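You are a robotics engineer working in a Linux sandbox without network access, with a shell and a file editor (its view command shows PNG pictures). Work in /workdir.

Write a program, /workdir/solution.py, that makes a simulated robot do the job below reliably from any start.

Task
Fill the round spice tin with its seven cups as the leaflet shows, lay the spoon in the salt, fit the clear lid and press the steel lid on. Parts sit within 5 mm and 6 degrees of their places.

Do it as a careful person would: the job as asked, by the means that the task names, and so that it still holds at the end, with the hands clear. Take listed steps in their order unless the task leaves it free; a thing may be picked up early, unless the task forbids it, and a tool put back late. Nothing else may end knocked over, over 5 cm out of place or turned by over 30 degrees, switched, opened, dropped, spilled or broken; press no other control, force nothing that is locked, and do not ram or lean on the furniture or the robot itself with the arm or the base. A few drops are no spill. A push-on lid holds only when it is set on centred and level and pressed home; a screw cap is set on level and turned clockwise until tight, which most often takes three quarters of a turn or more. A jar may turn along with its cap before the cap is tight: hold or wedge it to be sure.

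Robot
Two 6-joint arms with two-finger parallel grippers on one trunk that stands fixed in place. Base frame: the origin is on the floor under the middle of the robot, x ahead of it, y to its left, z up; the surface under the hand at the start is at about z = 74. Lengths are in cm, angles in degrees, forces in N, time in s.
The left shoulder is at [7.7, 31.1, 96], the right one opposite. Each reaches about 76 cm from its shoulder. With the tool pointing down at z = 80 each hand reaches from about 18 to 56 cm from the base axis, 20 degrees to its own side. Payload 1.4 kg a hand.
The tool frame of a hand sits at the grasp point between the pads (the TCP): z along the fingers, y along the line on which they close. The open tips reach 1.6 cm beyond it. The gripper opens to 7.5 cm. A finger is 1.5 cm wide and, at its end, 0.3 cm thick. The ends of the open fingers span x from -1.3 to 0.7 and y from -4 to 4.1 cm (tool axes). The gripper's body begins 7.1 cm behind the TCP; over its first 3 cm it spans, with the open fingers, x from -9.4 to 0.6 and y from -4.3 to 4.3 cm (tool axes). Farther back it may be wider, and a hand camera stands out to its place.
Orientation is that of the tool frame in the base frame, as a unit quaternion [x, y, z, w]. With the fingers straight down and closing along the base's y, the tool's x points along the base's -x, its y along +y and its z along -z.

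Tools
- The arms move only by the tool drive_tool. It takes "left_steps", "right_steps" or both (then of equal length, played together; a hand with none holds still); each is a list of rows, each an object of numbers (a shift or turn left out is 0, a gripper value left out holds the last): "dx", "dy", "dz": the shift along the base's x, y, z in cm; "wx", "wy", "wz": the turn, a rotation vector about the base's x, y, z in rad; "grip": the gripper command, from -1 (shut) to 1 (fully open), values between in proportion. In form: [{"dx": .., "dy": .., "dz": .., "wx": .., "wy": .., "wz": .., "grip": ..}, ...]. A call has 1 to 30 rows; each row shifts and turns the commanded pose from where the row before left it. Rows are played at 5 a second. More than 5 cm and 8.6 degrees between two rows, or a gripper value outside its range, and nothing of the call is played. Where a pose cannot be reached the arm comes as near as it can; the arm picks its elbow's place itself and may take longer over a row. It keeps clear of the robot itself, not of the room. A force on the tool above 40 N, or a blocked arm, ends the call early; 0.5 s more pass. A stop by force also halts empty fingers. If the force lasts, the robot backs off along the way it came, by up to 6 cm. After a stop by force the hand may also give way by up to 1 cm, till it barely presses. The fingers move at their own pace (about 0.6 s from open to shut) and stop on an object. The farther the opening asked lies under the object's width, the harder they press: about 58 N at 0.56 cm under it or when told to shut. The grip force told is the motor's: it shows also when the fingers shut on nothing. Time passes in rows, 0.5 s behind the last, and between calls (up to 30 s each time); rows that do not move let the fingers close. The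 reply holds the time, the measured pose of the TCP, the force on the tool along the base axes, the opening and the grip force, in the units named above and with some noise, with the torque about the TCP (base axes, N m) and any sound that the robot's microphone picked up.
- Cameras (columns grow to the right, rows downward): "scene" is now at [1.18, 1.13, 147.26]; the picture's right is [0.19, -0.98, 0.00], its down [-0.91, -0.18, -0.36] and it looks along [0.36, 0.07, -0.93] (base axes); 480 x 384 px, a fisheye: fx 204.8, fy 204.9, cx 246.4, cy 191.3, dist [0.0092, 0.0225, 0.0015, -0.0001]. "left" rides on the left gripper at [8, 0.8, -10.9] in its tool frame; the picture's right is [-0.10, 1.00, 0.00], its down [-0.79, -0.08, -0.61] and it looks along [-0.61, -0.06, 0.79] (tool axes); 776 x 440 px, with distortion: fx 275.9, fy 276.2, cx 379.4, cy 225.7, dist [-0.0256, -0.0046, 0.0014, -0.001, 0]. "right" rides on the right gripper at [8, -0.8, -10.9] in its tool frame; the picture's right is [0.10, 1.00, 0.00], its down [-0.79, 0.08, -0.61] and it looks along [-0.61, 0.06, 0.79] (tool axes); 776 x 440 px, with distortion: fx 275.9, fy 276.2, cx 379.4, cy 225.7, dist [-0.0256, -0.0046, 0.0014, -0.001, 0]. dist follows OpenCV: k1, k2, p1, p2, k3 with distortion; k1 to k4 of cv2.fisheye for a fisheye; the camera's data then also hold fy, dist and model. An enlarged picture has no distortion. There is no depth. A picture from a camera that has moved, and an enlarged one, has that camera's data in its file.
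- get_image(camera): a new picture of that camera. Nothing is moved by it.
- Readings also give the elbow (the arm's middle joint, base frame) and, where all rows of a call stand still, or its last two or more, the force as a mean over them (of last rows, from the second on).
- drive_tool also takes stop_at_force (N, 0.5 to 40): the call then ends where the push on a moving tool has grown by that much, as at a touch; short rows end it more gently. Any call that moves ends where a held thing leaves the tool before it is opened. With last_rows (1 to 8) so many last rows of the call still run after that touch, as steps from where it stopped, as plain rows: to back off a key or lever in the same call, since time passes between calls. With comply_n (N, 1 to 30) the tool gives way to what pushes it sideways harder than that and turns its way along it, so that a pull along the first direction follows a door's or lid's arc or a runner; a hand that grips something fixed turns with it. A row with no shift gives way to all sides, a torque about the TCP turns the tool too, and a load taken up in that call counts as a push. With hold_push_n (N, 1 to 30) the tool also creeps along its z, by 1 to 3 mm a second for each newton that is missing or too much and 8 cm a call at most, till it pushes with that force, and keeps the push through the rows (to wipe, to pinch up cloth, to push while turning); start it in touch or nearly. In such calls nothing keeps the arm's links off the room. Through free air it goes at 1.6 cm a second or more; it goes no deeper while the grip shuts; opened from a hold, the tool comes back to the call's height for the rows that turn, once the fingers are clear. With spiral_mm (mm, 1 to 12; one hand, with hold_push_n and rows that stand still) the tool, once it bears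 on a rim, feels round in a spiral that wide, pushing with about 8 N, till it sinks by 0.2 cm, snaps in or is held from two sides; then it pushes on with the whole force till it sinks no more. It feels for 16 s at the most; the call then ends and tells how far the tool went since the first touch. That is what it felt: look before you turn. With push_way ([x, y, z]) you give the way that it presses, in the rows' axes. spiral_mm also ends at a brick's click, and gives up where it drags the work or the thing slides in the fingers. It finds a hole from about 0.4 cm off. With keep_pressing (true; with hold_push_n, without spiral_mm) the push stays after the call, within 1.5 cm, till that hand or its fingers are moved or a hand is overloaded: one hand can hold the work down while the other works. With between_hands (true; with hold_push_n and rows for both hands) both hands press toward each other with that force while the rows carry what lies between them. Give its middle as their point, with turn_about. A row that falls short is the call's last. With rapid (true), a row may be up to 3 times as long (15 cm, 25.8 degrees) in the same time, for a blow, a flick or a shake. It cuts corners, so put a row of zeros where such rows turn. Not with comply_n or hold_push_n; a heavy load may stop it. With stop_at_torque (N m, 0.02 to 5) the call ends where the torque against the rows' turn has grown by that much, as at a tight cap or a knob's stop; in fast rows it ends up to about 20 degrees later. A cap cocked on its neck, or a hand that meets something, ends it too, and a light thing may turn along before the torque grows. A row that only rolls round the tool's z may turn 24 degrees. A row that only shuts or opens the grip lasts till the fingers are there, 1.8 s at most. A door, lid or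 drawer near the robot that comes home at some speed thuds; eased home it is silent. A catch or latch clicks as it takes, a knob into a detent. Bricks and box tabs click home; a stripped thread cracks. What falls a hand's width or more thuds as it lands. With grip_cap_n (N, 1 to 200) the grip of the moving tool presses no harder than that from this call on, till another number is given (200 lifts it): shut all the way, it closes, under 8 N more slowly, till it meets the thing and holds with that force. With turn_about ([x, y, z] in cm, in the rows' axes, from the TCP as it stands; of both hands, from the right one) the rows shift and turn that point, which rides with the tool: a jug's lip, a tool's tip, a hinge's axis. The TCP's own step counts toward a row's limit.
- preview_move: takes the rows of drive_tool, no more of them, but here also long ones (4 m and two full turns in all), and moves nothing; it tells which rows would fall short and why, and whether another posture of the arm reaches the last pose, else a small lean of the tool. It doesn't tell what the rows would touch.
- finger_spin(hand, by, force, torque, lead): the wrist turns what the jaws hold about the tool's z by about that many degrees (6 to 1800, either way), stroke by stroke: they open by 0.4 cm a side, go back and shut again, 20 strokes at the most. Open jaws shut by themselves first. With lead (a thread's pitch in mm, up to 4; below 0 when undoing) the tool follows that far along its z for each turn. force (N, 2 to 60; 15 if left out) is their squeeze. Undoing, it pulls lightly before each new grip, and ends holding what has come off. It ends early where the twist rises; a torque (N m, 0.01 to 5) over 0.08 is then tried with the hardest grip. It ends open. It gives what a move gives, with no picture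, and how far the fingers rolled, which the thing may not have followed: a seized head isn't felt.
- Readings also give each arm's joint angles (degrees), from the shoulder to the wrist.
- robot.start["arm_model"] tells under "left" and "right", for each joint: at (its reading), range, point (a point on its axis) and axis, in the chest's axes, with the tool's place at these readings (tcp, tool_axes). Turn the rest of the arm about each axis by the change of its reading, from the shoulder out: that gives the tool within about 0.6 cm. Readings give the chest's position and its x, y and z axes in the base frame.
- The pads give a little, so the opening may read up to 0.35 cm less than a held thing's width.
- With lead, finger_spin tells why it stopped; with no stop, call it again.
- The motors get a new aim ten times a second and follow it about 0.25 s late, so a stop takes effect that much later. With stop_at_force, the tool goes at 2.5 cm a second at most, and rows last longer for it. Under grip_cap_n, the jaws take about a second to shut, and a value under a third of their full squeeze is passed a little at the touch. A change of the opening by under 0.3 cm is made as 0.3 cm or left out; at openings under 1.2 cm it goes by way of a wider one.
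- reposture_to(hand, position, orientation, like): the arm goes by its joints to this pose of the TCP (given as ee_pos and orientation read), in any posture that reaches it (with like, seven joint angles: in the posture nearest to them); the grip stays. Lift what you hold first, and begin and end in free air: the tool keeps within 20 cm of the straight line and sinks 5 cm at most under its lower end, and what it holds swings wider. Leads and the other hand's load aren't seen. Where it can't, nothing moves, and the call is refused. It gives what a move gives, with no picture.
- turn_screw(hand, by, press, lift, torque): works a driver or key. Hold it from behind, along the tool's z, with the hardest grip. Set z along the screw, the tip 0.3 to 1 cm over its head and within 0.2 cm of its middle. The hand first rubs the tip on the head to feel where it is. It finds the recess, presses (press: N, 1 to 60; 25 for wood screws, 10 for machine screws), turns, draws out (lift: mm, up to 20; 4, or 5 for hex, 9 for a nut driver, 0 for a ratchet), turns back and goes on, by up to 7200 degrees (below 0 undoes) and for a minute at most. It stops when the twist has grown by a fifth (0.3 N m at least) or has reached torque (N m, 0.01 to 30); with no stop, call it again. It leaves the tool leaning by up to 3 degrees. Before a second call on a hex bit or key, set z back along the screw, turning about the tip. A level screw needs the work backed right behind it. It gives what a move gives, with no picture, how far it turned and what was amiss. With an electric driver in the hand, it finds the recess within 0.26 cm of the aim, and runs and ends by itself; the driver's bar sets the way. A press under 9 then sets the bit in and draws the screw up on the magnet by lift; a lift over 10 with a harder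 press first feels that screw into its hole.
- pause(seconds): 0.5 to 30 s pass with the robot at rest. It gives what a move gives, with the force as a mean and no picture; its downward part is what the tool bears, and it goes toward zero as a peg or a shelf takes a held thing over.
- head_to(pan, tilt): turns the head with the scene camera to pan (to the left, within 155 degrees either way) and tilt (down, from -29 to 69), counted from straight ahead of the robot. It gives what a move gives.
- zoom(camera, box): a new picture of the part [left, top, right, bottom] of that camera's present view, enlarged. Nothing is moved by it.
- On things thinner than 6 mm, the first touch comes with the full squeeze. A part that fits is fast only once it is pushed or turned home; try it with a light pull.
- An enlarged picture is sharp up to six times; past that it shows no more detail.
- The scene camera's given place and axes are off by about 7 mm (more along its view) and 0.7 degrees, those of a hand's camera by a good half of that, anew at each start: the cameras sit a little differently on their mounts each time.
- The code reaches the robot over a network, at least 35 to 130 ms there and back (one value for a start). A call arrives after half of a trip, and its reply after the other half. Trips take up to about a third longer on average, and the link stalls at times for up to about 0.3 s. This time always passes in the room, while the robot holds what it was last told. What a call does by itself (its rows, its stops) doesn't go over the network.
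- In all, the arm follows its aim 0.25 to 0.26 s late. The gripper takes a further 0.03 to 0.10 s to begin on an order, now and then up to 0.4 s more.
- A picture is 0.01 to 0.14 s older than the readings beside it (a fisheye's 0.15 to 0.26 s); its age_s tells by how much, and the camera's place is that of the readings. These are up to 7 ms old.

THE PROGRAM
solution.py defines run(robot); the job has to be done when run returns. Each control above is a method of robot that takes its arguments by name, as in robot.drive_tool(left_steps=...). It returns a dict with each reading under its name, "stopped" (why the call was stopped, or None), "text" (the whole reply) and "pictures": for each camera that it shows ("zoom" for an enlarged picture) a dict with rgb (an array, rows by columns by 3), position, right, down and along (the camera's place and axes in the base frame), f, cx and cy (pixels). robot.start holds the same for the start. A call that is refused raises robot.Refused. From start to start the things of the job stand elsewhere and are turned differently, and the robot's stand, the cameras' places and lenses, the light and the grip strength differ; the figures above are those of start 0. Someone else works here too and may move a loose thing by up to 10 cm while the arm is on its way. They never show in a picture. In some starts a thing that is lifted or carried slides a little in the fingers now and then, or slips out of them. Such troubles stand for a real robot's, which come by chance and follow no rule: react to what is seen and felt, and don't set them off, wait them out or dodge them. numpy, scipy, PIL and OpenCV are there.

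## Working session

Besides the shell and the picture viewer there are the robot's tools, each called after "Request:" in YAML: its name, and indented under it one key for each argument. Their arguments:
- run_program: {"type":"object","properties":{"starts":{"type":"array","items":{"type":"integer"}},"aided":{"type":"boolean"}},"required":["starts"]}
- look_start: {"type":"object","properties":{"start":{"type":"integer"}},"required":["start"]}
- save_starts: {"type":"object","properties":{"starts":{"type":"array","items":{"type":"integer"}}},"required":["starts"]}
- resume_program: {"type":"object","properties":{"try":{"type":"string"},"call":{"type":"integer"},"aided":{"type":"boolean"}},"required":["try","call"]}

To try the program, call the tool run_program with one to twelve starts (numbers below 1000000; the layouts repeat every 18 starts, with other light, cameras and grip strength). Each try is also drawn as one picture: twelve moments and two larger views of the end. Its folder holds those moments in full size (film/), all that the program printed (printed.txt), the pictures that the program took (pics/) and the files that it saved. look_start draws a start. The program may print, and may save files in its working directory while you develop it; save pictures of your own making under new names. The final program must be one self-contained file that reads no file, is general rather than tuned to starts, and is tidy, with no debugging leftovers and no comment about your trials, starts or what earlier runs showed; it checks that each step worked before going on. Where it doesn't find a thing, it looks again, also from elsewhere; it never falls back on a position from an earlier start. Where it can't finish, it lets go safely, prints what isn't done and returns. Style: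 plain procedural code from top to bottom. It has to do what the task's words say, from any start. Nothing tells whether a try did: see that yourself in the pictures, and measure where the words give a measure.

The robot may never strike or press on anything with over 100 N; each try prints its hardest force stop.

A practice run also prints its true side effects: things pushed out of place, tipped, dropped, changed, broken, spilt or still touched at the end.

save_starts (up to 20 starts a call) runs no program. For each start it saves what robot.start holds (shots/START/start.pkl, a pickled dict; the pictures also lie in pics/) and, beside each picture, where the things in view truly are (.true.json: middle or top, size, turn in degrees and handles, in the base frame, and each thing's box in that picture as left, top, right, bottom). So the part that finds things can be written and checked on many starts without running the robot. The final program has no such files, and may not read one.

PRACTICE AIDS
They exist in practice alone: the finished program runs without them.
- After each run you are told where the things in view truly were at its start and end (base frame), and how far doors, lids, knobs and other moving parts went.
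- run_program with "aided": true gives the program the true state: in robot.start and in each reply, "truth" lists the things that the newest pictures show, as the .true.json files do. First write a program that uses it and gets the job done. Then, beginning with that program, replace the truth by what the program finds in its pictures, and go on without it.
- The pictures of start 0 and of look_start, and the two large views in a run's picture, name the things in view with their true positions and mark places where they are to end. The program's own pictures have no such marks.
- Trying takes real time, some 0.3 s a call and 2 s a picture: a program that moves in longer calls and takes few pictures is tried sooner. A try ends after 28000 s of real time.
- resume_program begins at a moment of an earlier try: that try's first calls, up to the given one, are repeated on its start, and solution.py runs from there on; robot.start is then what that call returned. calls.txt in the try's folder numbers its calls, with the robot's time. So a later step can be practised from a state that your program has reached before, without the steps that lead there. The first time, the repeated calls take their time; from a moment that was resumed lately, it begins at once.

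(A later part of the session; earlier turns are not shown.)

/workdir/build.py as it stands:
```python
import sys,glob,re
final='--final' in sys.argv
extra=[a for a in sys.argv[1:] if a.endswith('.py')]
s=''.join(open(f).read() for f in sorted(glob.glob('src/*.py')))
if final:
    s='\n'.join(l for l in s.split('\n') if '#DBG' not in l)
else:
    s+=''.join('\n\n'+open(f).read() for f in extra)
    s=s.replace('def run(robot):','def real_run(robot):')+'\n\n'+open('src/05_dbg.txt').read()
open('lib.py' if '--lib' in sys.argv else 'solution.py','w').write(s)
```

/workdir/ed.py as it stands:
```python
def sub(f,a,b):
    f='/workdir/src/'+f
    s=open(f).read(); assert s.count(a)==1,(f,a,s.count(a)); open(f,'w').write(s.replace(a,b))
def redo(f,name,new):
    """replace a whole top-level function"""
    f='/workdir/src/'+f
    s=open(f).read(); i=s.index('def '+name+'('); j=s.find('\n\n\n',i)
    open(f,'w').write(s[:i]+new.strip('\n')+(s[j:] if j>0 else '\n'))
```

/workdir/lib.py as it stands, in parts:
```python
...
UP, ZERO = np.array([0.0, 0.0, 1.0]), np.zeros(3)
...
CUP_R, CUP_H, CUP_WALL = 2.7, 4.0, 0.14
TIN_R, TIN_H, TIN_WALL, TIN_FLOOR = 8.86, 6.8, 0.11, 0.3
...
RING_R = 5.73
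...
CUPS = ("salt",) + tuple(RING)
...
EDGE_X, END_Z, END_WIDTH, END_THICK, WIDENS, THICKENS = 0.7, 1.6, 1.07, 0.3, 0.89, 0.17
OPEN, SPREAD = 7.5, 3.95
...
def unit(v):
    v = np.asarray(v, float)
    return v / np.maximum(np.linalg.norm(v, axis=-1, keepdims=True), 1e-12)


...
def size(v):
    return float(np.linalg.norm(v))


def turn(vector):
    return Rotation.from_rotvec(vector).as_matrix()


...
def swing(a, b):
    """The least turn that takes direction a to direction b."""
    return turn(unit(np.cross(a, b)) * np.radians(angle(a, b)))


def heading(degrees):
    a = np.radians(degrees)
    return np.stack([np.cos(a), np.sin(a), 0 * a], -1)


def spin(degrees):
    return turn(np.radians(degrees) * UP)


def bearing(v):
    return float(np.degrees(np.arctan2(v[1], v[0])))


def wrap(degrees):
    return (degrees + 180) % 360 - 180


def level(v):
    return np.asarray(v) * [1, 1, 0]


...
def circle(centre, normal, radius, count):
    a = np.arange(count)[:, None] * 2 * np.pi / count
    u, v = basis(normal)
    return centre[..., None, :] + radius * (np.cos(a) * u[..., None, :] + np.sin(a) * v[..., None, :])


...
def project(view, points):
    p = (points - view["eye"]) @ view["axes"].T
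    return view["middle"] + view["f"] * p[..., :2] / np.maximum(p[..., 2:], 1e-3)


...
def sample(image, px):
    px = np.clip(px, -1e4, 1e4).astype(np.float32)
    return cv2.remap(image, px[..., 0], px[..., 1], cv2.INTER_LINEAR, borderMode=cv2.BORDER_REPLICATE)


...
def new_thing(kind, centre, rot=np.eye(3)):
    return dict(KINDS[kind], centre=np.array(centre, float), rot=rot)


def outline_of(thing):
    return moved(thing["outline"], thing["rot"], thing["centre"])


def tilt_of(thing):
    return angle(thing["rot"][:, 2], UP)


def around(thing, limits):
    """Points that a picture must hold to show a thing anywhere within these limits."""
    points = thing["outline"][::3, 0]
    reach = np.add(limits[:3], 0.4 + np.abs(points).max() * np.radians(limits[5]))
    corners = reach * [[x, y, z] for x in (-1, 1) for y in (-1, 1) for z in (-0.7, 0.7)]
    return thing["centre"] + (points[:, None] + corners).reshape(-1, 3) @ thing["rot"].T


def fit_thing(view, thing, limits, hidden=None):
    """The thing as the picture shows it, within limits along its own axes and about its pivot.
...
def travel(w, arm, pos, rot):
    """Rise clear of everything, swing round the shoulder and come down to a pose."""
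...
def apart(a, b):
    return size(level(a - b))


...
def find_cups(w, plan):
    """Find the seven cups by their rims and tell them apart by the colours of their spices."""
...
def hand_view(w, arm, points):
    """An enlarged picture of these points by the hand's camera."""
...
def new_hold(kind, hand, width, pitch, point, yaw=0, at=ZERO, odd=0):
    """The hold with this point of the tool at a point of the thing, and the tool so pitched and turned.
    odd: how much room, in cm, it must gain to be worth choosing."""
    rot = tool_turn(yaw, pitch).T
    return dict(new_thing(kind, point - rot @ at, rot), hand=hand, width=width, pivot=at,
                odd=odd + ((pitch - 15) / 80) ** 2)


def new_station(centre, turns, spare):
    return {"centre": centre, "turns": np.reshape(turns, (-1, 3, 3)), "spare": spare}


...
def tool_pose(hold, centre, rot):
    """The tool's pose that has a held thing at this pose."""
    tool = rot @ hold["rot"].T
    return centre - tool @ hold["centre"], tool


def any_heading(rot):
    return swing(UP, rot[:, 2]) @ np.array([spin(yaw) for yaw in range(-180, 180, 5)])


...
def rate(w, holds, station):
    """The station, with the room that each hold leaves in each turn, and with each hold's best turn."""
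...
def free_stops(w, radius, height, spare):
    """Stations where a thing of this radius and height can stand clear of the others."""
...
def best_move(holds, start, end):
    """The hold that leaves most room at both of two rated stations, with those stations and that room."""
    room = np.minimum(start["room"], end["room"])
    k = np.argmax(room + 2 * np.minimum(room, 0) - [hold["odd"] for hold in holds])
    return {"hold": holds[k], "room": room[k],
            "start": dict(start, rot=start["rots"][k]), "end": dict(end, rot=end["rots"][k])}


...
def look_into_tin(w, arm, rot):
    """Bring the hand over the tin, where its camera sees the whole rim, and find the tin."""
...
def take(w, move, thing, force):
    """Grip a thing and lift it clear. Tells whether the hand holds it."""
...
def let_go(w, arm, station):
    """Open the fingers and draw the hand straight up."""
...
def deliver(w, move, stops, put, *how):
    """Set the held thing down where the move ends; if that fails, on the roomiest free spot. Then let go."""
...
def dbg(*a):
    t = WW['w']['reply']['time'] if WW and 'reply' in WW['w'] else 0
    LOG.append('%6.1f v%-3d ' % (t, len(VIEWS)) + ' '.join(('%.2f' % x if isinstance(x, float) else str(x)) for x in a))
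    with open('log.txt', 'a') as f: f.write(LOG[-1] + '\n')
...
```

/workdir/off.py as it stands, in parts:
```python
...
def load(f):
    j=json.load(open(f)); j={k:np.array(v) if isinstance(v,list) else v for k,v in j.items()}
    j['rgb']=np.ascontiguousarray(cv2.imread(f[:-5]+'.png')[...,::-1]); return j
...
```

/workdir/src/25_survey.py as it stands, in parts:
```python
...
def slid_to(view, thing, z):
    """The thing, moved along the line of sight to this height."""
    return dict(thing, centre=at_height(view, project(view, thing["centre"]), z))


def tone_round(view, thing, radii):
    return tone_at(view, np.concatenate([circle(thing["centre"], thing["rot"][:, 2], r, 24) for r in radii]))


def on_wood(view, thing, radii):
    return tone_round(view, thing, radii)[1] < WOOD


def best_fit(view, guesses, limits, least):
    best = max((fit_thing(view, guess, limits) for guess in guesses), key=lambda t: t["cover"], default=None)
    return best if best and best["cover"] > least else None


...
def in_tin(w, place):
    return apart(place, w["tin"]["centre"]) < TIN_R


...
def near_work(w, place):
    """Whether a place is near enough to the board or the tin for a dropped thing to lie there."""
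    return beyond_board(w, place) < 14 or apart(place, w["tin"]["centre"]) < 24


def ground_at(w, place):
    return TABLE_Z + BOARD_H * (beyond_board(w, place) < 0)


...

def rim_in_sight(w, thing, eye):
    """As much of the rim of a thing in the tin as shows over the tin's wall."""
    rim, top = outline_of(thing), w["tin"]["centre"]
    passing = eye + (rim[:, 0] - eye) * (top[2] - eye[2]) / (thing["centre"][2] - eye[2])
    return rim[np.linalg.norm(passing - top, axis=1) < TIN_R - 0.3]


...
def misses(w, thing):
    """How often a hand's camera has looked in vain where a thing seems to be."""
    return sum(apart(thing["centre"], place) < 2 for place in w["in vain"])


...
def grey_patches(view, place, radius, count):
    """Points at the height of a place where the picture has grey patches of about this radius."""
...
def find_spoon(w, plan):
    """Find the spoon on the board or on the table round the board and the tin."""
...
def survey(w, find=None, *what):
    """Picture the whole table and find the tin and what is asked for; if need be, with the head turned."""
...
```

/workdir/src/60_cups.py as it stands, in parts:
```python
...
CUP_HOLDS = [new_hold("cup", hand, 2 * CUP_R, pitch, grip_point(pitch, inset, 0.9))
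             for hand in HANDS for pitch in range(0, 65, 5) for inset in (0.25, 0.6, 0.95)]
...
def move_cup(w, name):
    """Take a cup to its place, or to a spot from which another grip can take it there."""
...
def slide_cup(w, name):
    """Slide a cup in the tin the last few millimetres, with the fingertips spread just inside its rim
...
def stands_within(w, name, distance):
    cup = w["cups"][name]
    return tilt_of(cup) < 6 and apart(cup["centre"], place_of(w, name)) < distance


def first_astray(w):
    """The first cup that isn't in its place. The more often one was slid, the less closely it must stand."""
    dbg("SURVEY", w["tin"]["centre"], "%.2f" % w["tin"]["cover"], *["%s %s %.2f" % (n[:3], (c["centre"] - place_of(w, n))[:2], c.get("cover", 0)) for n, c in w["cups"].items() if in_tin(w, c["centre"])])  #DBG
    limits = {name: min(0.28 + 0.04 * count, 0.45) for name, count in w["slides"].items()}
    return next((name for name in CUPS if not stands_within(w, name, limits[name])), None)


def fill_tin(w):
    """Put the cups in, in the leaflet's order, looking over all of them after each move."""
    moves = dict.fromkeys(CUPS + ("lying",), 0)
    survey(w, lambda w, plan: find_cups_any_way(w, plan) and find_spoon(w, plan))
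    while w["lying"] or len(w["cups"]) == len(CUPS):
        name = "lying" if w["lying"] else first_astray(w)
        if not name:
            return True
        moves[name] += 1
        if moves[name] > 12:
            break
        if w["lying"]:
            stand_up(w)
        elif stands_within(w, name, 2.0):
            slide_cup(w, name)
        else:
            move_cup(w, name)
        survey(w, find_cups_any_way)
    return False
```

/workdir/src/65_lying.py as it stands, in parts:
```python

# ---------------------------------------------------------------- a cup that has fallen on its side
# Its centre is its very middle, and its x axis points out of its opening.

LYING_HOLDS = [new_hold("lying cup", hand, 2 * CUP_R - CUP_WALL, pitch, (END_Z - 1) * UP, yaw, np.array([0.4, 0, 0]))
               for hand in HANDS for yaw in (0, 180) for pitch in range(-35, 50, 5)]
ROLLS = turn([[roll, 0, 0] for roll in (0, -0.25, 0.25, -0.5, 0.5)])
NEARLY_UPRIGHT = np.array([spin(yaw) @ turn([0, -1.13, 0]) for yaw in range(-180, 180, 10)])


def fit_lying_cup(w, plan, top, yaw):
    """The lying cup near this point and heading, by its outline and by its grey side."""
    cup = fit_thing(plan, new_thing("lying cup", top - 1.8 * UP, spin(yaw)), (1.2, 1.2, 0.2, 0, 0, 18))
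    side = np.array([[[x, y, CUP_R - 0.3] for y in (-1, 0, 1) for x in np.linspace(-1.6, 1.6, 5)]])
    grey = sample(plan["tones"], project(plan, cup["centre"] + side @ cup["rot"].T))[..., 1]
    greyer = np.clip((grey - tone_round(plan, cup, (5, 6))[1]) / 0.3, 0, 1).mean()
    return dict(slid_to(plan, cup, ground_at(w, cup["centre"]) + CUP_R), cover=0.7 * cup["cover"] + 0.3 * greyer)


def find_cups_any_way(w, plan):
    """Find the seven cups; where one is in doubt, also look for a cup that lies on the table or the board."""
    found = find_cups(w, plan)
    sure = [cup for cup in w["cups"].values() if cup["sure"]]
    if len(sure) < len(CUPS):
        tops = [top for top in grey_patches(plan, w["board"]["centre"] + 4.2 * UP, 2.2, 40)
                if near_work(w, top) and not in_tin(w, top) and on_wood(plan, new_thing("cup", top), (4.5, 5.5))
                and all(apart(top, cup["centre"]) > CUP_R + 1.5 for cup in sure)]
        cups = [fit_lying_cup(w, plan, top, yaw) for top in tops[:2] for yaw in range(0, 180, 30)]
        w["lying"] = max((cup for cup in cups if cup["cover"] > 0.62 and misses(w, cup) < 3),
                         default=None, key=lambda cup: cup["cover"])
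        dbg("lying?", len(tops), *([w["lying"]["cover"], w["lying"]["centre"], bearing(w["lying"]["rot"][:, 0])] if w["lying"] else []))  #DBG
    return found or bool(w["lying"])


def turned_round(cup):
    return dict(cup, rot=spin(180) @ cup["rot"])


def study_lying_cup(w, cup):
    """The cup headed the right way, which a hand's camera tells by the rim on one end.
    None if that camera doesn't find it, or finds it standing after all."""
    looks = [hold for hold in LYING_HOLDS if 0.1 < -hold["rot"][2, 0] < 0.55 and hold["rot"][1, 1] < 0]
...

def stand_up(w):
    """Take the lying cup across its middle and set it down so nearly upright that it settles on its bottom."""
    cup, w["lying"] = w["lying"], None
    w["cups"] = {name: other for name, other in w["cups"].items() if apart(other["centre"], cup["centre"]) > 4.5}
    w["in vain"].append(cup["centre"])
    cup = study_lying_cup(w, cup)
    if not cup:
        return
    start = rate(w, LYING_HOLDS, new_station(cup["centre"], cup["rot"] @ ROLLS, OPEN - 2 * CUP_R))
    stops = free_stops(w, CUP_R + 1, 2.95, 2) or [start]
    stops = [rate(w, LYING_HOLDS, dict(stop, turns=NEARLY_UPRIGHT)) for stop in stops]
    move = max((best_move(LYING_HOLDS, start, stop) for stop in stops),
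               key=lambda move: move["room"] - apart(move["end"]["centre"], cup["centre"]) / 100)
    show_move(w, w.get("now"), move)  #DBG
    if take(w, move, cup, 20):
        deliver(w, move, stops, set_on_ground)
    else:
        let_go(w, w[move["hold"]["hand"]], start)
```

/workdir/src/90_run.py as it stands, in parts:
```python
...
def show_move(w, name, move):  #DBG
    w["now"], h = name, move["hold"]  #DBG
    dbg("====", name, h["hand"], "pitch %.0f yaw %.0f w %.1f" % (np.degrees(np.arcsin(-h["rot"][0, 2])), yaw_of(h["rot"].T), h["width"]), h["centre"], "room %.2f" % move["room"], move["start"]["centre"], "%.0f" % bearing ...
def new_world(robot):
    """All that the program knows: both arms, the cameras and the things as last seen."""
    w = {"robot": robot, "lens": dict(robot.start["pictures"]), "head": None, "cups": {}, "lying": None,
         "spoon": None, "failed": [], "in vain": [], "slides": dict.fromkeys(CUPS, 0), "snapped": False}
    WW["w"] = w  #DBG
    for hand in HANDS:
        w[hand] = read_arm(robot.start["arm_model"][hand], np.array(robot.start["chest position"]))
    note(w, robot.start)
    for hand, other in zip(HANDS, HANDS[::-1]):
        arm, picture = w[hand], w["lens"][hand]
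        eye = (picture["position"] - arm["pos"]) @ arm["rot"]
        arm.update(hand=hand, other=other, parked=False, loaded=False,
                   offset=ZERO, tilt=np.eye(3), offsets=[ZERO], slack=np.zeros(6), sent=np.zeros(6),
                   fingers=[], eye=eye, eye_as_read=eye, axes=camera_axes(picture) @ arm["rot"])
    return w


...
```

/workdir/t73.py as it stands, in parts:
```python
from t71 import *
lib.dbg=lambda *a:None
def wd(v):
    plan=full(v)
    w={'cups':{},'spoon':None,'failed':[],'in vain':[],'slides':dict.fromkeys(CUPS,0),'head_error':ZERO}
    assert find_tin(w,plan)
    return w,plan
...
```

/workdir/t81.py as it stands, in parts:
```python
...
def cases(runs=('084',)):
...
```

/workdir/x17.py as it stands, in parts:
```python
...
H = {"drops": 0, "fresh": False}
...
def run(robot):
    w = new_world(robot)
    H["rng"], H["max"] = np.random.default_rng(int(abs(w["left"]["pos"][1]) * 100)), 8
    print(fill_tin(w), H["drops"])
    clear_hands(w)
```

View /tmp/a.png

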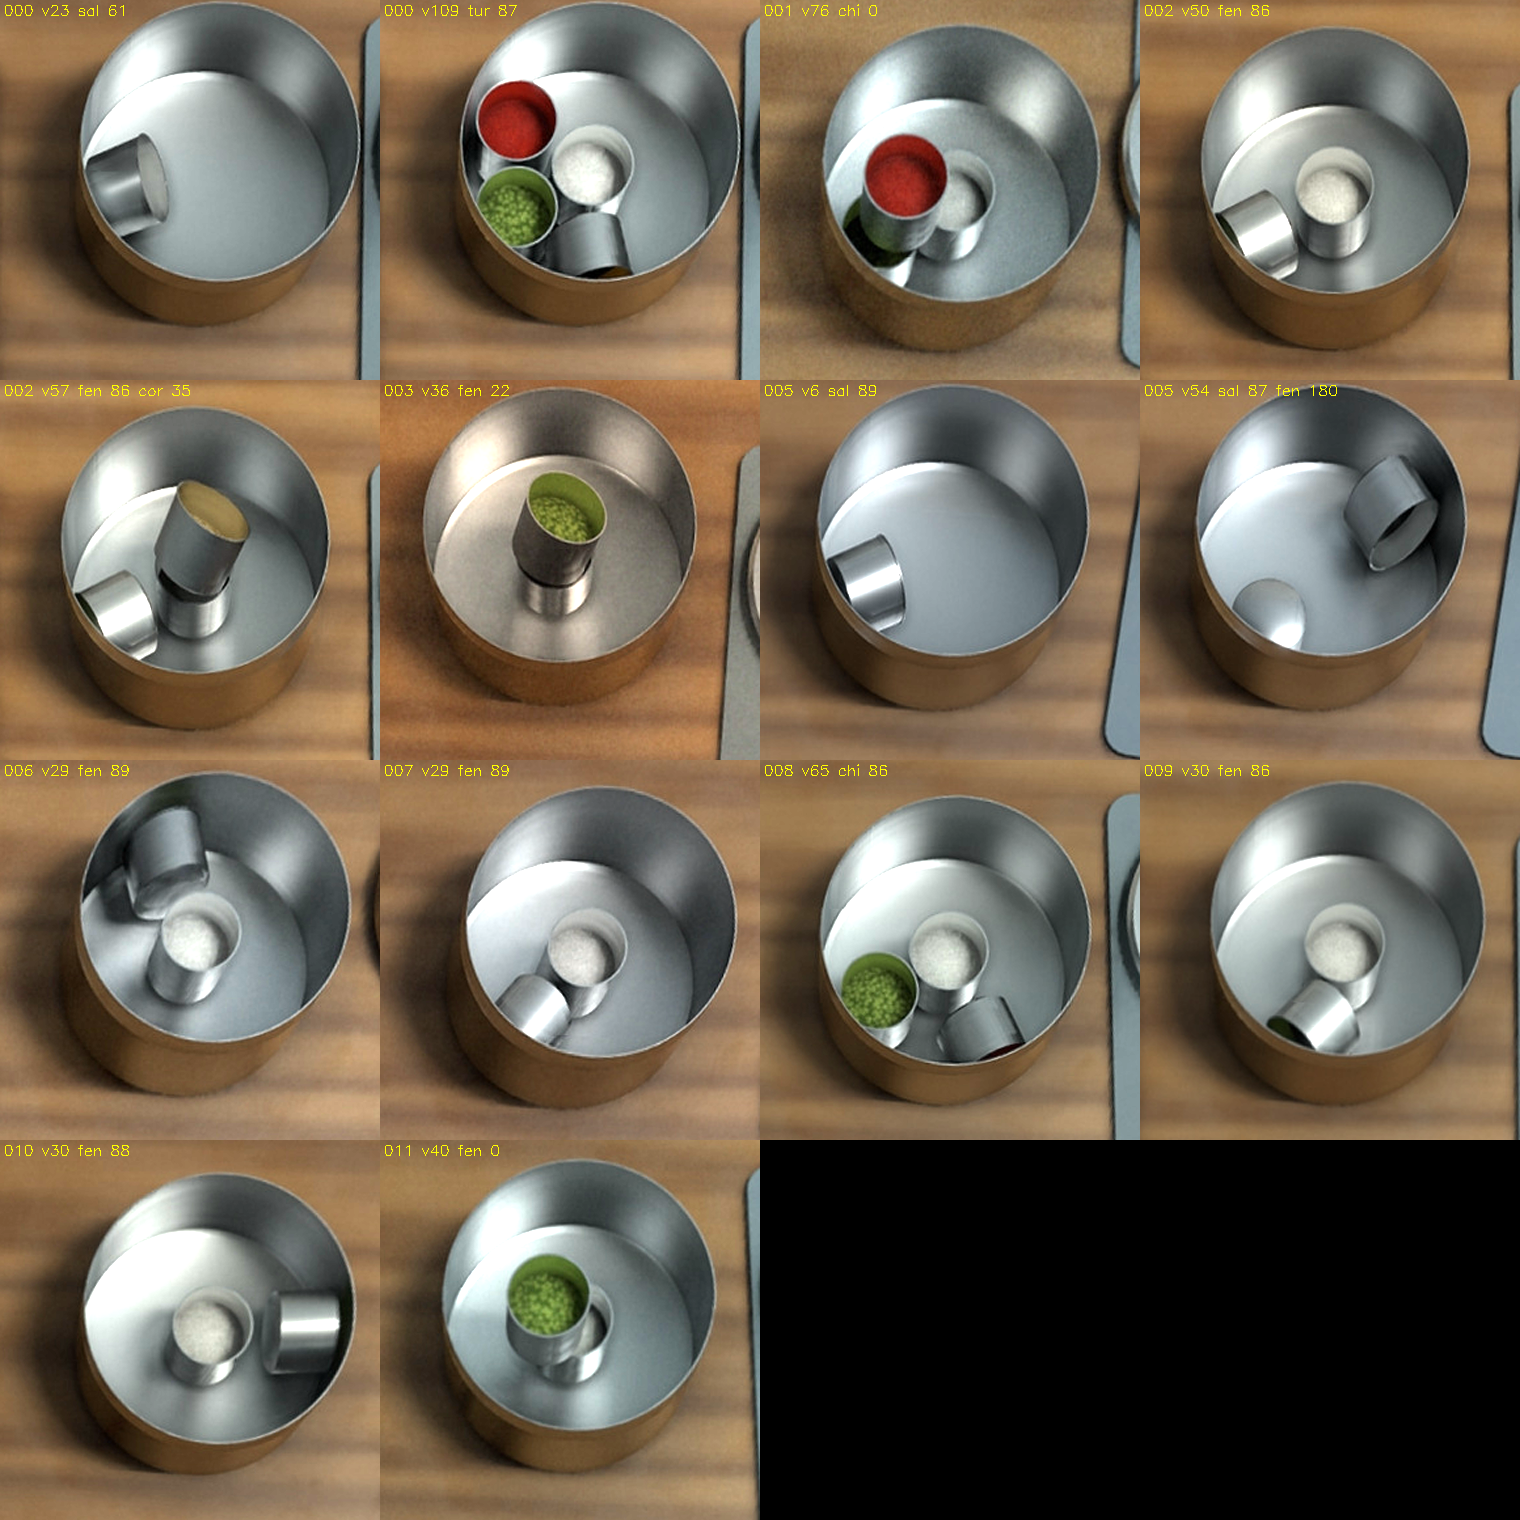

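```bash
cd /workdir && cat > t82.py <<'EOF'
from t81 import *
import time
def behind_wall(w, eye):
    def hidden(points):
        top=w['tin']['centre']
        passing = eye + (points - eye) * (top[2] - eye[2]) / (points[:,2:] - eye[2])
        return np.linalg.norm(passing - top, axis=1) > TIN_R - 0.3
    return hidden
def job(a):
    d,k,v=a
    T=v['T']; tin=np.array(T['round spice tin']['centre'])
    w,plan=wd(v); find_cups(w,plan)
    err=level(w['tin']['centre']-tin)
    bad=[(n[:3],t['tilt'],np.round(np.array(t['centre'])-tin,1)[:2]) for n,t in T.items() if n.endswith(' cup') and (t['tilt']>25 or t['centre'][2]>78)]
    sure=[c for c in w['cups'].values() if c['sure']]
    t0=time.time()
    mid=w['tin']['centre']-(TIN_H-TIN_FLOOR-CUP_R)*UP
    places=[mid+r*heading(b) for r,n in ((0,1),(3,6),(5.7,15)) for b in np.arange(n)*360/n]
    places=[p for p in places if all(apart(p,c['centre'])>4 for c in sure)]
    F=[fit_thing(plan,new_thing('lying cup',p,spin(y)),(1.2,1.2,0.1,0,0,18),behind_wall(w,plan['eye'])) for p in places for y in range(0,180,30)]
    F.sort(key=lambda f:-f['cover']); out=[]
    for f in F:
        if all(apart(f['centre'],g['centre'])>1 or abs(f['rot'][:,0]@g['rot'][:,0])<0.9 for g in out): out.append(f)
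    s='%s v%d %s unsure %s  %.0fs\n'%(d[-3:],k,bad,[n[:3] for n in CUPS if n not in w['cups'] or not w['cups'][n]['sure']],time.time()-t0)
    s+='     '+' | '.join('%.2f %s %+.0f'%(f['cover'],np.round((f['centre']-mid)[:2],1),wrap(2*(bearing(f['rot'][:,0])-bearing(f['centre']-mid)))/2) for f in out[:4])
    return s
if __name__=='__main__':
    from multiprocessing import Pool
    J=[];seen=set()
    for d,k,v in cases():
        key=(d,str(v['T']))
        if key in seen: continue
        seen.add(key); J.append((d,k,v))
    for r in Pool(2).map(job,J): print(r)
EOF
OMP_NUM_THREADS=1 timeout 550 python3 t82.py
```

```text
000 v7 [('sal', 87, array([-13.6,  24.1]))] unsure ['sal']  12s
     0.50 [1.7 6.7] +8 | 0.44 [0.  6.9] -4 | 0.44 [-0.9 -7.1] -23 | 0.39 [-3.2 -5.8] -1
000 v23 [('sal', 61, array([-1.1,  5.7]))] unsure ['sal']  14s
     0.72 [-0.9  5.5] +14 | 0.52 [-1.1  6.6] -7 | 0.51 [-1.5  5.6] +80 | 0.48 [0.3 5.8] -79
000 v36 [] unsure []  10s
     0.46 [-0.8 -7.3] -18 | 0.46 [-3.1  2.4] -74 | 0.42 [0.4 5. ] -8 | 0.42 [1.8 6.7] +9
000 v109 [('tur', 87, array([-5.6,  0.1]))] unsure ['tur', 'cor']  5s
     0.81 [-5.9  0.3] +25 | 0.66 [-4.9  0.7] +78 | 0.63 [-5.7  0.5] -51 | 0.61 [-6.   1.3] -10
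001 v6 [] unsure []  10s
     0.48 [-1.  -6.9] -17 | 0.47 [-5.5  0.7] +85 | 0.47 [2.1 6.7] +12 | 0.40 [-6.3  0.8] +20
001 v13 [] unsure []  9s
     0.51 [-3.5 -5.6] +3 | 0.46 [-1.3 -6.5] -23 | 0.46 [1.7 6.7] +9 | 0.38 [-4.4  5.2] +35
001 v26 [] unsure []  8s
     0.57 [-4.7  1.9] -85 | 0.54 [-5.1  0.7] +79 | 0.49 [-4.9  0.2] -76 | 0.48 [1.8 6.7] +10
001 v76 [('chi', 0, array([-1.9,  3.7]))] unsure ['sal', 'fen']  8s
     0.57 [-3.8  4.4] -61 | 0.56 [-4.3  1. ] +82 | 0.54 [-1.5  0.5] +69 | 0.53 [-4.4  4.8] +37
002 v11 [('sal', 87, array([-9. , 10.6]))] unsure ['sal']  11s
     0.37 [-0.1  7. ] +6 | 0.36 [2.  7.3] +23 | 0.36 [-1.  -6.6] -4 | 0.35 [ 1.1 -6.7] -21
002 v50 [('fen', 86, array([-2.9,  5.4]))] unsure ['fen']  8s
     0.71 [-3.2  5.4] +2 | 0.63 [-3.4  4.4] +69 | 0.63 [-4.7  0.4] +86 | 0.63 [-4.8  4.7] -28
002 v57 [('fen', 86, array([-3. ,  5.4])), ('cor', 35, array([ 0.5, -0.3]))] unsure ['sal', 'fen', 'cor']  14s
     0.80 [-3.1  5.5] +0 | 0.69 [-4.8  4.8] -28 | 0.64 [-4.6  0.4] +84 | 0.59 [ 2.7 -0.5] -20
003 v36 [('fen', 22, array([0. , 0.2]))] unsure ['sal']  10s
     0.58 [-4.7  0.8] +87 | 0.52 [-0.9  0.5] +19 | 0.52 [-1.3  1.3] -54 | 0.51 [3.9 1. ] -4
004 v6 [('sal', 89, array([-31.5,  11.1]))] unsure ['sal']  12s
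     0.46 [2.9 6.6] +11 | 0.42 [-0.6 -6.8] -15 | 0.33 [-3.3 -5.7] +7 | 0.32 [-0.7  6.3] -25
005 v6 [('sal', 89, array([-2. ,  5.5]))] unsure []  11s
     0.49 [1.3 5.6] -63 | 0.48 [0.6 6.1] +26 | 0.48 [1.5 6.7] +9 | 0.36 [4.9 5.4] +4
005 v54 [('sal', 87, array([ 3.4, -4.6])), ('fen', 180, array([-4.5,  3.8]))] unsure ['fen']  12s
     0.66 [ 3.1 -4.8] -90 | 0.48 [1.6 6.7] +9 | 0.48 [ 2.8 -4.8] +1 | 0.42 [-3.3 -6.2] -34
006 v29 [('fen', 89, array([5.5, 2.1]))] unsure ['fen']  9s
     0.70 [5.7 2.2] -8 | 0.67 [-1.6  5.2] -27 | 0.59 [-4.1  2.5] -80 | 0.58 [6.1 2. ] -87
007 v29 [('fen', 89, array([-4.5,  3.9]))] unsure ['fen']  9s
     0.79 [-4.9  4.2] +2 | 0.61 [-4.3  3.8] -80 | 0.54 [-3.8  4. ] -4 | 0.51 [-4.6 -0.2] -79
008 v7 [] unsure []  10s
     0.48 [-4.2 -0.1] +77 | 0.41 [-6.4  1.7] -24 | 0.39 [-0.6 -7.1] -22 | 0.37 [-6.2  1. ] +2
008 v15 [] unsure []  10s
     0.46 [-4.8 -1. ] +62 | 0.44 [1.8 6.7] +5 | 0.42 [-5.   3.2] -48 | 0.42 [-6.2  3.3] -73
008 v65 [('chi', 86, array([-5.6, -2.4]))] unsure ['chi']  7s
     0.71 [-5.8 -2.2] -1 | 0.57 [-5.5 -1.9] +57 | 0.53 [-4.7  0.7] +89 | 0.52 [-6.1 -2. ] -89
009 v23 [] unsure []  10s
     0.56 [-4.4  1.2] -83 | 0.47 [-3.3 -3.6] +26 | 0.42 [0.3 4.6] -3 | 0.39 [-6.   2.4] +24
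009 v30 [('fen', 86, array([-5.2,  1.8]))] unsure ['fen']  8s
     0.81 [-5.5  1.9] -32 | 0.55 [-4.7  1.9] +71 | 0.55 [-6.1  1.8] +18 | 0.51 [-4.7  1. ] -82
010 v30 [('fen', 88, array([ 0.3, -6.2]))] unsure ['fen']  9s
     0.64 [-0.2 -6.3] -2 | 0.57 [-0.1 -5.9] -84 | 0.53 [-0.8 -6.8] +70 | 0.49 [2.4 6.5] +9
011 v22 [] unsure []  7s
     0.49 [-6. -3.] +23 | 0.45 [-5.  -3.8] -4 | 0.42 [-5.2 -2.4] +58 | 0.40 [-0.8 -6.7] -21
011 v40 [('fen', 0, array([-0.9,  2.1]))] unsure ['sal']  9s
     0.53 [-0.9  0.6] -1 | 0.50 [-1.7  0.1] +78 | 0.50 [-4.1  0.7] +84 | 0.48 [-0.9 -0.5] -15
```

```bash
cd /workdir && cp -r src old/src_v20b && python3 - <<'EOF'
s=open('src/65_lying.py').read()
a=s.index('def turned_round'); b=s.index('def stand_up')
study=s[a:b]
new='''

# ---------------------------------------------------------------- a cup that has fallen
# It may be perched on other cups or lie on its side. A lying cup's centre is its very middle,
# and its x axis points out of its opening.

LYING_HOLDS = [new_hold("lying cup", hand, 2 * CUP_R - CUP_WALL, pitch, (END_Z - 1) * UP, yaw, np.array([0.4, 0, 0]))
               for hand in HANDS for yaw in (0, 180) for pitch in range(-35, 50, 5)]
ROLLS = turn([[roll, 0, 0] for roll in (0, -0.25, 0.25, -0.5, 0.5)])
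NEARLY_UPRIGHT = np.array([spin(yaw) @ turn([0, -1.13, 0]) for yaw in range(-180, 180, 10)])


def perched_cups(w, plan, before, sure):
    """Rims, other than those seen before, over the places where cups stood that no longer show clearly."""
    places = [cup["centre"] + 0.9 * CUP_H * UP for cup in before.values()
              if all(apart(cup["centre"], other["centre"]) > 1.5 for other in sure)]
    rims = [fit_thing(plan, new_thing("cup", top), (1.3, 1.3, 0.1, 32, 32, 0))
            for place in places for top in (place, *circle(place, UP, 2.2, 6))]
    return [dict(rim, perched=True) for rim in rims if all(
        apart(slid_to(plan, rim, cup["centre"][2])["centre"], cup["centre"]) > 1 for cup in before.values())]


def lying_outside(w, plan, sure):
    """What may be cups on their sides on the table or the board, by their outlines and their grey."""
    tops = [top for top in grey_patches(plan, w["board"]["centre"] + 4.2 * UP, 2.2, 40)
            if near_work(w, top) and not in_tin(w, top) and on_wood(plan, new_thing("cup", top), (4.5, 5.5))
            and all(apart(top, cup["centre"]) > CUP_R + 1.5 for cup in sure)]
    cups = [fit_thing(plan, new_thing("lying cup", top - 1.8 * UP, spin(yaw)), (1.2, 1.2, 0.2, 0, 0, 18))
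            for top in tops[:2] for yaw in range(0, 180, 30)]
    side = np.array([[[x, y, CUP_R - 0.3] for y in (-1, 0, 1) for x in np.linspace(-1.6, 1.6, 5)]])
    for cup in cups:
        grey = sample(plan["tones"], project(plan, cup["centre"] + side @ cup["rot"].T))[..., 1]
        greyer = np.clip((grey - tone_round(plan, cup, (5, 6))[1]) / 0.3, 0, 1).mean()
        cup["cover"] = 0.7 * cup["cover"] + 0.3 * greyer
    return [slid_to(plan, cup, ground_at(w, cup["centre"]) + CUP_R) for cup in cups]


def lying_inside(w, plan, sure):
    """What may be cups on their sides on the tin's floor."""
    middle = w["tin"]["centre"] - (TIN_H - TIN_FLOOR - CUP_R) * UP
    return [fit_thing(plan, new_thing("lying cup", place, spin(yaw)), (1.2, 1.2, 0.1, 0, 0, 18),
                      lambda points: behind_wall(w, points, plan["eye"]))
            for place in (middle, *circle(middle, UP, 3, 6), *circle(middle, UP, RING_R, 15))
            if all(apart(place, cup["centre"]) > 4 for cup in sure) for yaw in range(0, 180, 30)]


def find_cups_any_way(w, plan, before):
    """Find the seven cups; where one is in doubt or two overlap, also look for a cup that has fallen."""
    found, cups = find_cups(w, plan), w["cups"].values()
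    sure = [cup for cup in cups if cup["sure"] and sum(apart(cup["centre"], c["centre"]) < 4.2 for c in cups) == 1]
    if len(sure) < len(CUPS):
        fallen = perched_cups(w, plan, before, sure) + lying_outside(w, plan, sure) + lying_inside(w, plan, sure)
        w["fallen"] = max((cup for cup in fallen if cup["cover"] > 0.62 and misses(w, cup) < 3),
                          default=None, key=lambda cup: cup["cover"] + ("perched" in cup))
        dbg("fallen?", len(sure), *([w["fallen"]["cover"], w["fallen"]["centre"], bearing(w["fallen"]["rot"][:, 0]), "perched" in w["fallen"], tilt_of(w["fallen"])] if w["fallen"] else []))  #DBG
        w["dbg fallen"] = fallen  #DBG
    return found or bool(w["fallen"])


'''+study+'''def study_from_above(w, cup, holds, turns, rots, limits):
    """The cup as a hand's camera sees it, near one of these turns. None if it isn't there or stands lower."""
    station = rate(w, holds, new_station(cup["centre"], turns, 1))
    move = best_move(holds, station, station)
    arm, (pos, rot) = w[move["hold"]["hand"]], tool_pose(move["hold"], cup["centre"], move["start"]["rot"])
    if not (look_into_tin(w, arm, rot) if in_tin(w, cup["centre"]) else travel(w, arm, pos + 7 * UP, rot)):
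        return None
    view = hand_view(w, arm, around(cup, np.add(limits, 1)))
    seen = best_fit(view, [dict(cup, rot=rot) for rot in rots], limits, cup["least"] + 0.05)
    dbg("study above", arm["hand"], move["room"], *([seen["cover"], seen["centre"], seen["rot"][:, 2], bearing(seen["rot"][:, 0])] if seen else []))  #DBG
    return seen if seen and seen["centre"][2] > cup["centre"][2] - 1.5 else None


def set_aside(w, cup, holds, start, height, turns):
    """Take a cup and set it down, at this height and in one of these turns, on the free spot that suits best."""
    start = rate(w, holds, start)
    stops = [rate(w, holds, dict(stop, turns=turns)) for stop in free_stops(w, CUP_R + 1, height, 2) or [start]]
    move = max((best_move(holds, start, stop) for stop in stops),
               key=lambda move: move["room"] - apart(move["end"]["centre"], cup["centre"]) / 100)
    show_move(w, w.get("now"), move)  #DBG
    if take(w, move, cup, 20):
        deliver(w, move, stops, set_on_ground)
    else:
        let_go(w, w[move["hold"]["hand"]], start)


def take_down(w, cup):
    """Stand a perched cup on a free spot. The head camera can't tell which of two ways it leans."""
    normal, sight = cup["rot"][:, 2], unit(w["lens"]["scene"]["position"] - cup["centre"])
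    rots = [swing(UP, way) for way in (normal, 2 * (normal @ sight) * sight - normal) if way[2] > 0.5]
    seen = study_from_above(w, cup, CUP_HOLDS, any_heading(np.eye(3)), rots, (2.5, 2.5, 2.5, 15, 15, 0))
    if seen:
        start = new_station(cup["centre"], any_heading(seen["rot"]), 1.4)
        set_aside(w, dict(cup, rot=seen["rot"]), CUP_HOLDS, start, CUP_H, any_heading(np.eye(3)))


def take_out(w, cup):
    """Take a lying cup out of the tin, where its ends can't be seen, and lay it on a free spot."""
    cup = study_from_above(w, cup, LYING_HOLDS, cup["rot"] @ ROLLS, [cup["rot"]], (0.8, 0.8, 0.3, 0, 4, 10))
    if cup:
        start = new_station(cup["centre"], cup["rot"] @ ROLLS, 0.8)
        set_aside(w, cup, LYING_HOLDS, start, CUP_R, any_heading(np.eye(3)))


def stand_up(w, cup):
    """Take a lying cup across its middle and set it down so nearly upright that it settles on its bottom."""
    cup = study_lying_cup(w, cup)
    if cup:
        start = new_station(cup["centre"], cup["rot"] @ ROLLS, OPEN - 2 * CUP_R)
        set_aside(w, cup, LYING_HOLDS, start, 2.95, NEARLY_UPRIGHT)


def recover(w, before):
    """Bring the fallen cup a step nearer to standing free."""
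    cup, w["fallen"] = w["fallen"], None
    w["in vain"].append(cup["centre"])
    if "perched" in cup:
        w["cups"] = before
        return take_down(w, cup)
    w["cups"] = {name: other for name, other in w["cups"].items() if apart(other["centre"], cup["centre"]) > 4.2}
    return take_out(w, cup) if in_tin(w, cup["centre"]) else stand_up(w, cup)
'''
open('src/65_lying.py','w').write(new)
from ed import *
redo('25_survey.py','rim_in_sight','''def behind_wall(w, points, eye):
    """Which points in the tin its wall hides from a camera."""
    top = w["tin"]["centre"]
    passing = eye + (points - eye) * (top[2] - eye[2]) / (points[:, 2:] - eye[2])
    return np.linalg.norm(passing - top, axis=1) > TIN_R - 0.3


def rim_in_sight(w, thing, eye):
    """As much of the rim of a thing in the tin as shows over the tin's wall."""
    rim = outline_of(thing)
    return rim[~behind_wall(w, rim[:, 0], eye)]
''')
sub('25_survey.py','return sum(apart(thing["centre"], place) < 2 for place in w["in vain"])','return sum(size(thing["centre"] - place) < 2 for place in w["in vain"])')
redo('60_cups.py','fill_tin','''def fill_tin(w):
    """Put the cups in, in the leaflet's order, looking over all of them after each move."""
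    moves, before = dict.fromkeys(CUPS + ("fallen",), 0), {}
    survey(w, lambda w, plan: find_cups_any_way(w, plan, before) and find_spoon(w, plan))
    while w["fallen"] or len(w["cups"]) == len(CUPS):
        name = "fallen" if w["fallen"] else first_astray(w)
        if not name:
            return True
        moves[name] += 1
        if moves[name] > 12:
            break
        if w["fallen"]:
            recover(w, before)
        elif stands_within(w, name, 2.0):
            slide_cup(w, name)
        else:
            move_cup(w, name)
        before = w["cups"]
        survey(w, find_cups_any_way, before)
    return False
''')
sub('90_run.py','"lying": None','"fallen": None')
EOF
grep -n '"lying"\]' src/*; grep -n "rim_in_sight" src/*; python3 build.py --lib; cat > t83.py <<'EOF'
from t81 import *
import time
def plans(d): return [(k,v) for k,v in enumerate(load(d)) if v['rgb'].shape[1]>1500]
def job(d):
    out=[];before={};last=None
    log=open('runs/'+d+'/log.txt').read().split('\n')
    for k,v in plans(d):
        try: w,plan=wd(v)
        except AssertionError: continue
        names=[l.split('====')[1].split()[:2] for l in log if '====' in l and int(l.split()[1][1:])<=k]
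        if names and names[-1][1]!='cup': break
        if names: before.pop(names[-1][0],None)
        w['fallen']=None; t0=time.time(); ok=find_cups_any_way(w,plan,before)
        T=v.get('T',{}); tin=np.array(T['round spice tin']['centre']) if T else 0
        bad=[(n[:3],t['tilt'],np.round(np.array(t['centre'])-tin,1)) for n,t in T.items() if n.endswith(' cup') and (t['tilt']>25 or t['centre'][2]>78)]
        if ('dbg fallen' in w or bad) and (not bad or str(bad)!=last):
            f=w['fallen']; F=w.get('dbg fallen',[])
            out.append('%s v%d %s unsure %s %.0fs P %.2f L %.2f'%(d[-3:],k,bad,[(n[:3],round(w['cups'][n]['cover'],2) if n in w['cups'] else None) for n in CUPS if n not in w['cups'] or not w['cups'][n]['sure']],time.time()-t0,max([c['cover'] for c in F if 'perched' in c],default=0),max([c['cover'] for c in F if 'perched' not in c],default=0))
              +(' -> %s %s %s'%('perched' if 'perched' in f else 'lying',np.round(f['centre']-w['tin']['centre']+3.4*UP-('perched' in f)*2*f['rot'][:,2],1),round(tilt_of(f))) if f else '')+(' salt %.2f'%w['cups']['salt']['cover'] if bad and 'salt' in w['cups'] else ''))
        last=str(bad)
        if not w['fallen']: before=w['cups']
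    return out
if __name__=='__main__':
    from multiprocessing import Pool
    D=[d[5:] for r in sys.argv[1:] for d in sorted(glob.glob(f'runs/{r}*'))]
    for r in Pool(2).imap(job,D): print(*r,sep='\n',flush=True)
EOF
OMP_NUM_THREADS=1 timeout 570 python3 t83.py 084 083_start90147
```

```text
src/25_survey.py:143:def rim_in_sight(w, thing, eye):
src/25_survey.py:151:    rim = moved(rim_in_sight(w, thing, view["eye"]), np.eye(3), -thing["centre"])
src/30_hand.py:85:    rims = [rim_in_sight(w, cup, eye) for cup in w["cups"].values() if in_tin(w, cup["centre"])]multiprocessing.pool.RemoteTraceback: 
"""
Traceback (most recent call last):
  File "/workdir/t83.py", line 18, in job
    out.append('%s v%d %s unsure %s %.0fs P %.2f L %.2f'%(d[-3:],k,bad,[(n[:3],round(w['cups'][n]['cover'],2) if n in w['cups'] else None) for n in CUPS if n not in w['cups'] or not w['cups'][n]['sure']],time.time()-t0,max([c['cover'] for c in F if 'perched' in c],default=0),max([c['cover'] for c in F if 'perched' not in c],default=0))
                                                                                     ~~~~~~~~~~~~^^^^^^^^^
KeyError: 'cover'
"""

The above exception was the direct cause of the following exception:

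Traceback (most recent call last):
  File "/workdir/t83.py", line 26, in <module>
    for r in Pool(2).imap(job,D): print(*r,sep='\n',flush=True)
             ~~~~~~~~~~~~^^^^^^^
KeyError: 'cover'
```

```bash
cd /workdir && sed -i "s/w\['cups'\]\[n\]\['cover'\]/w['cups'][n].get('cover',-1)/; s/w\['cups'\]\['salt'\]\['cover'\]/w['cups']['salt'].get('cover',-1)/" t83.py && OMP_NUM_THREADS=1 timeout 570 python3 t83.py 084 083_start90147 | sed 's/array//g; s/np.float64//g'
```

```text
000 v7 [('sal', 87, ([-13.6,  24.1,   0.1]))] unsure [('sal', -1)] 16s P 0.00 L 0.82 -> lying [-14.   24.2   0.1] 0 salt -1.00
000 v23 [('sal', 61, ([-1.1,  5.7,  0. ]))] unsure [('sal', 0.52)] 16s P 0.00 L 0.69 -> lying [-0.9  5.5 -0.4] 0 salt 0.52
000 v109 [('tur', 87, ([-5.6,  0.1, -0.4]))] unsure [('tur', None), ('cor', -1)] 9s P 0.37 L 0.79 -> lying [-5.9  0.4 -0.4] 0 salt 0.62
001 v76 [('chi', 0, ([-1.9,  3.7,  2.9]))] unsure [('sal', 0.51), ('fen', None)] 18s P 0.69 L 0.64 -> perched [-1.6  3.7  2.5] 0 salt 0.51
002 v11 [('sal', 87, ([-9. , 10.6, -0.7]))] unsure [('sal', 0.55)] 16s P 0.00 L 0.75 -> lying [-9.2 10.8 -0.7] 0 salt 0.55
002 v50 [('fen', 86, ([-2.9,  5.4, -0.4]))] unsure [('fen', None)] 12s P 0.00 L 0.72 -> lying [-3.2  5.4 -0.4] 0 salt 0.57
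002 v57 [('fen', 86, ([-3. ,  5.4, -0.4])), ('cor', 35, ([ 0.5, -0.3,  2.6]))] unsure [('sal', 0.57), ('fen', None), ('cor', -1)] 17s P 0.87 L 0.79 -> perched [ 0.2 -0.3  2.9] 37 salt 0.57
003 v36 [('fen', 22, ([0. , 0.2, 2.7]))] unsure [('sal', -1)] 13s P 0.73 L 0.58 -> perched [-0.   0.1  2.7] 22 salt -1.00
003 v50 [('fen', 13, ([-0.2,  0.7,  2.8]))] unsure [('sal', -1)] 12s P 0.48 L 0.63 -> lying [-0.9  0.5 -0.4] 0 salt -1.00
004 v6 [('sal', 89, ([-31.5,  11.1, -60.8]))] unsure [('sal', -1)] 15s P 0.00 L 0.54 salt -1.00
005 v6 [('sal', 89, ([-2. ,  5.5, -0.5]))] unsure [] 1s P 0.00 L 0.00 salt 0.56
005 v38 [('sal', 87, ([ 0.3, -0.4, -0.4]))] unsure [('sal', -1)] 14s P 0.00 L 0.66 -> lying [ 0.  -0.4 -0.3] 0 salt -1.00
005 v54 [('sal', 87, ([ 3.4, -4.6, -0.4])), ('fen', 180, ([-4.5,  3.8, -1.1]))] unsure [('fen', None)] 13s P 0.58 L 0.68 -> lying [ 3.2 -4.7 -0.4] 0 salt 0.64
006 v29 [('fen', 89, ([ 5.5,  2.1, -0.5]))] unsure [('fen', None)] 10s P 0.00 L 0.66 -> lying [-1.6  5.2 -0.4] 0 salt 0.64
007 v29 [('fen', 89, ([-4.5,  3.9, -0.5]))] unsure [('fen', None)] 10s P 0.00 L 0.78 -> lying [-4.8  4.2 -0.4] 0 salt 0.60
008 v65 [('chi', 86, ([-5.6, -2.4, -0.4]))] unsure [('chi', None)] 8s P 0.00 L 0.71 -> lying [-5.9 -2.2 -0.4] 0 salt 0.58
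009 v30 [('fen', 86, ([-5.2,  1.8, -0.4]))] unsure [('fen', None)] 11s P 0.00 L 0.80 -> lying [-5.5  1.9 -0.4] 0 salt 0.60
009 v50 [('fen', 89, ([-5.6, -0.4, -0.5]))] unsure [('fen', None)] 10s P 0.15 L 0.83 -> lying [-6.  -0.3 -0.4] 0 salt 0.59
010 v30 [('fen', 88, ([ 0.3, -6.2, -0.4]))] unsure [('fen', None)] 11s P 0.00 L 0.63 -> lying [-0.2 -6.3 -0.4] 0 salt 0.61
```

```bash
cd /workdir && for f in runs/083*/log.txt; do echo $f $(grep -c " cups \[" $f) $(grep -c "lying?" $f); done; grep -h " cups \[" runs/083*/log.txt | head -8 | cut -c1-200; grep -h "SURVEY \[" runs/08[3]*/log.txt runs/070*/log.txt | python3 -c "
import sys,re,numpy as np
D={}
for l in sys.stdin:
    for n,c in re.findall(r'([a-z]{3}) \[[^\]]*\] (\d\.\d\d)',l): D.setdefault(n,[]).append(float(c))
for n,c in D.items(): print(n,len(c),np.percentile(c,[0,2,10,50,90]))"
```

```text
runs/083_start90146/log.txt 15 0
runs/083_start90147/log.txt 8 5
runs/083_start90148/log.txt 12 0
runs/083_start90149/log.txt 16 0
runs/083_start90150/log.txt 17 0
runs/083_start90151/log.txt 15 0
runs/083_start90152/log.txt 13 0
runs/083_start90153/log.txt 16 0
runs/083_start90154/log.txt 14 0
runs/083_start90155/log.txt 13 0
runs/083_start90156/log.txt 12 0
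runs/083_start90157/log.txt 16 0
  13.9 v1   cups [0.11 0.09 0.08 0.15 0.05 0.13 0.05] [5 4 0 3 1 6 2] [0.91 0.92 0.55 0.78 0.93 0.84 0.68] [0.01 0.01 0.01]
 105.6 v19  cups [0.11 0.08 0.08 0.16 0.06 0.13 0.05] [5 4 0 3 1 6 2] [0.62 0.92 0.55 0.78 0.94 0.85 0.68] [0.02 0.02 0.01]
 166.9 v25  cups [0.11 0.09 0.08 0.19 0.05 0.13 0.05] [5 3 0 4 1 6 2] [0.61 1.   0.55 0.77 0.91 0.85 0.69] [0.03 0.01 0.01]
 256.2 v48  cups [0.11 0.1  0.08 0.15 0.05 0.13 0.05] [5 4 0 3 1 6 2] [0.62 0.68 0.54 0.78 0.88 0.84 0.68] [0.01 0.02 0.01]
 276.5 v51  cups [0.11 0.09 0.03 0.17 0.05 0.14 0.05] [5 4 0 3 1 6 2] [0.62 0.66 0.64 0.77 0.83 0.84 0.7 ] [0.02 0.02 0.01]
 340.8 v57  cups [0.11 0.09 0.09 0.17 0.05 0.13 0.05] [5 4 0 3 1 6 2] [0.62 0.66 0.92 0.78 0.85 0.83 0.69] [0.03 0.02 0.01]
 433.2 v77  cups [0.09 0.12 0.05 0.16 0.06 0.14 0.05] [4 5 0 3 1 6 2] [0.64 0.77 0.74 0.79 0.84 0.84 0.68] [0.02 0.02 0.01]
 523.1 v94  cups [0.13 0.11 0.06 0.11 0.06 0.14 0.05] [4 5 0 3 1 6 2] [0.58 0.77 0.95 0.92 0.84 0.85 0.68] [0.02 0.04 0.02]
sal 305 [0.54 0.55 0.57 0.6  0.65]
fen 267 [0.66 0.68 0.7  0.87 0.94]
chi 223 [0.66  0.68  0.764 0.95  0.96 ]
tur 200 [0.8  0.83 0.86 0.91 0.96]
cum 166 [0.88  0.903 0.93  0.98  1.   ]
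cor 120 [0.74 0.77 0.84 0.92 0.98]
mus 85 [0.86   0.8736 0.92   0.99   1.    ]
```

```bash
cd /workdir && python3 - <<'EOF'
from ed import *
sub('65_lying.py','''cup["cover"] > 0.62 and misses(w, cup) < 3),
                          default=None, key=lambda cup: cup["cover"] + ("perched" in cup))''','''cup["cover"] > 0.6 and misses(w, cup) < 3),
                          default=None, key=lambda cup: cup["cover"] + 0.2 * ("perched" in cup) - 0.1 * misses(w, cup))''')
EOF
sed -i 's/default_rng(int(abs(w\["left"\]\["pos"\]\[1\]) \* 100)), 8/default_rng(int(abs(w["left"]["pos"][1]) * 100)), 4/' x17.py
cat >> x17.py <<'EOF'


real_move_cup = move_cup
def move_cup(w, name):
    if H["drops"] >= H["max"]:
        raise SystemExit
    real_move_cup(w, name)
EOF
python3 build.py x17.py && python3 -c "import solution" && grep -n "def run\|def real_run" solution.py
```

```text
1958:def real_run(robot):
2014:def real_run(robot):
2054:def run(robot):
```

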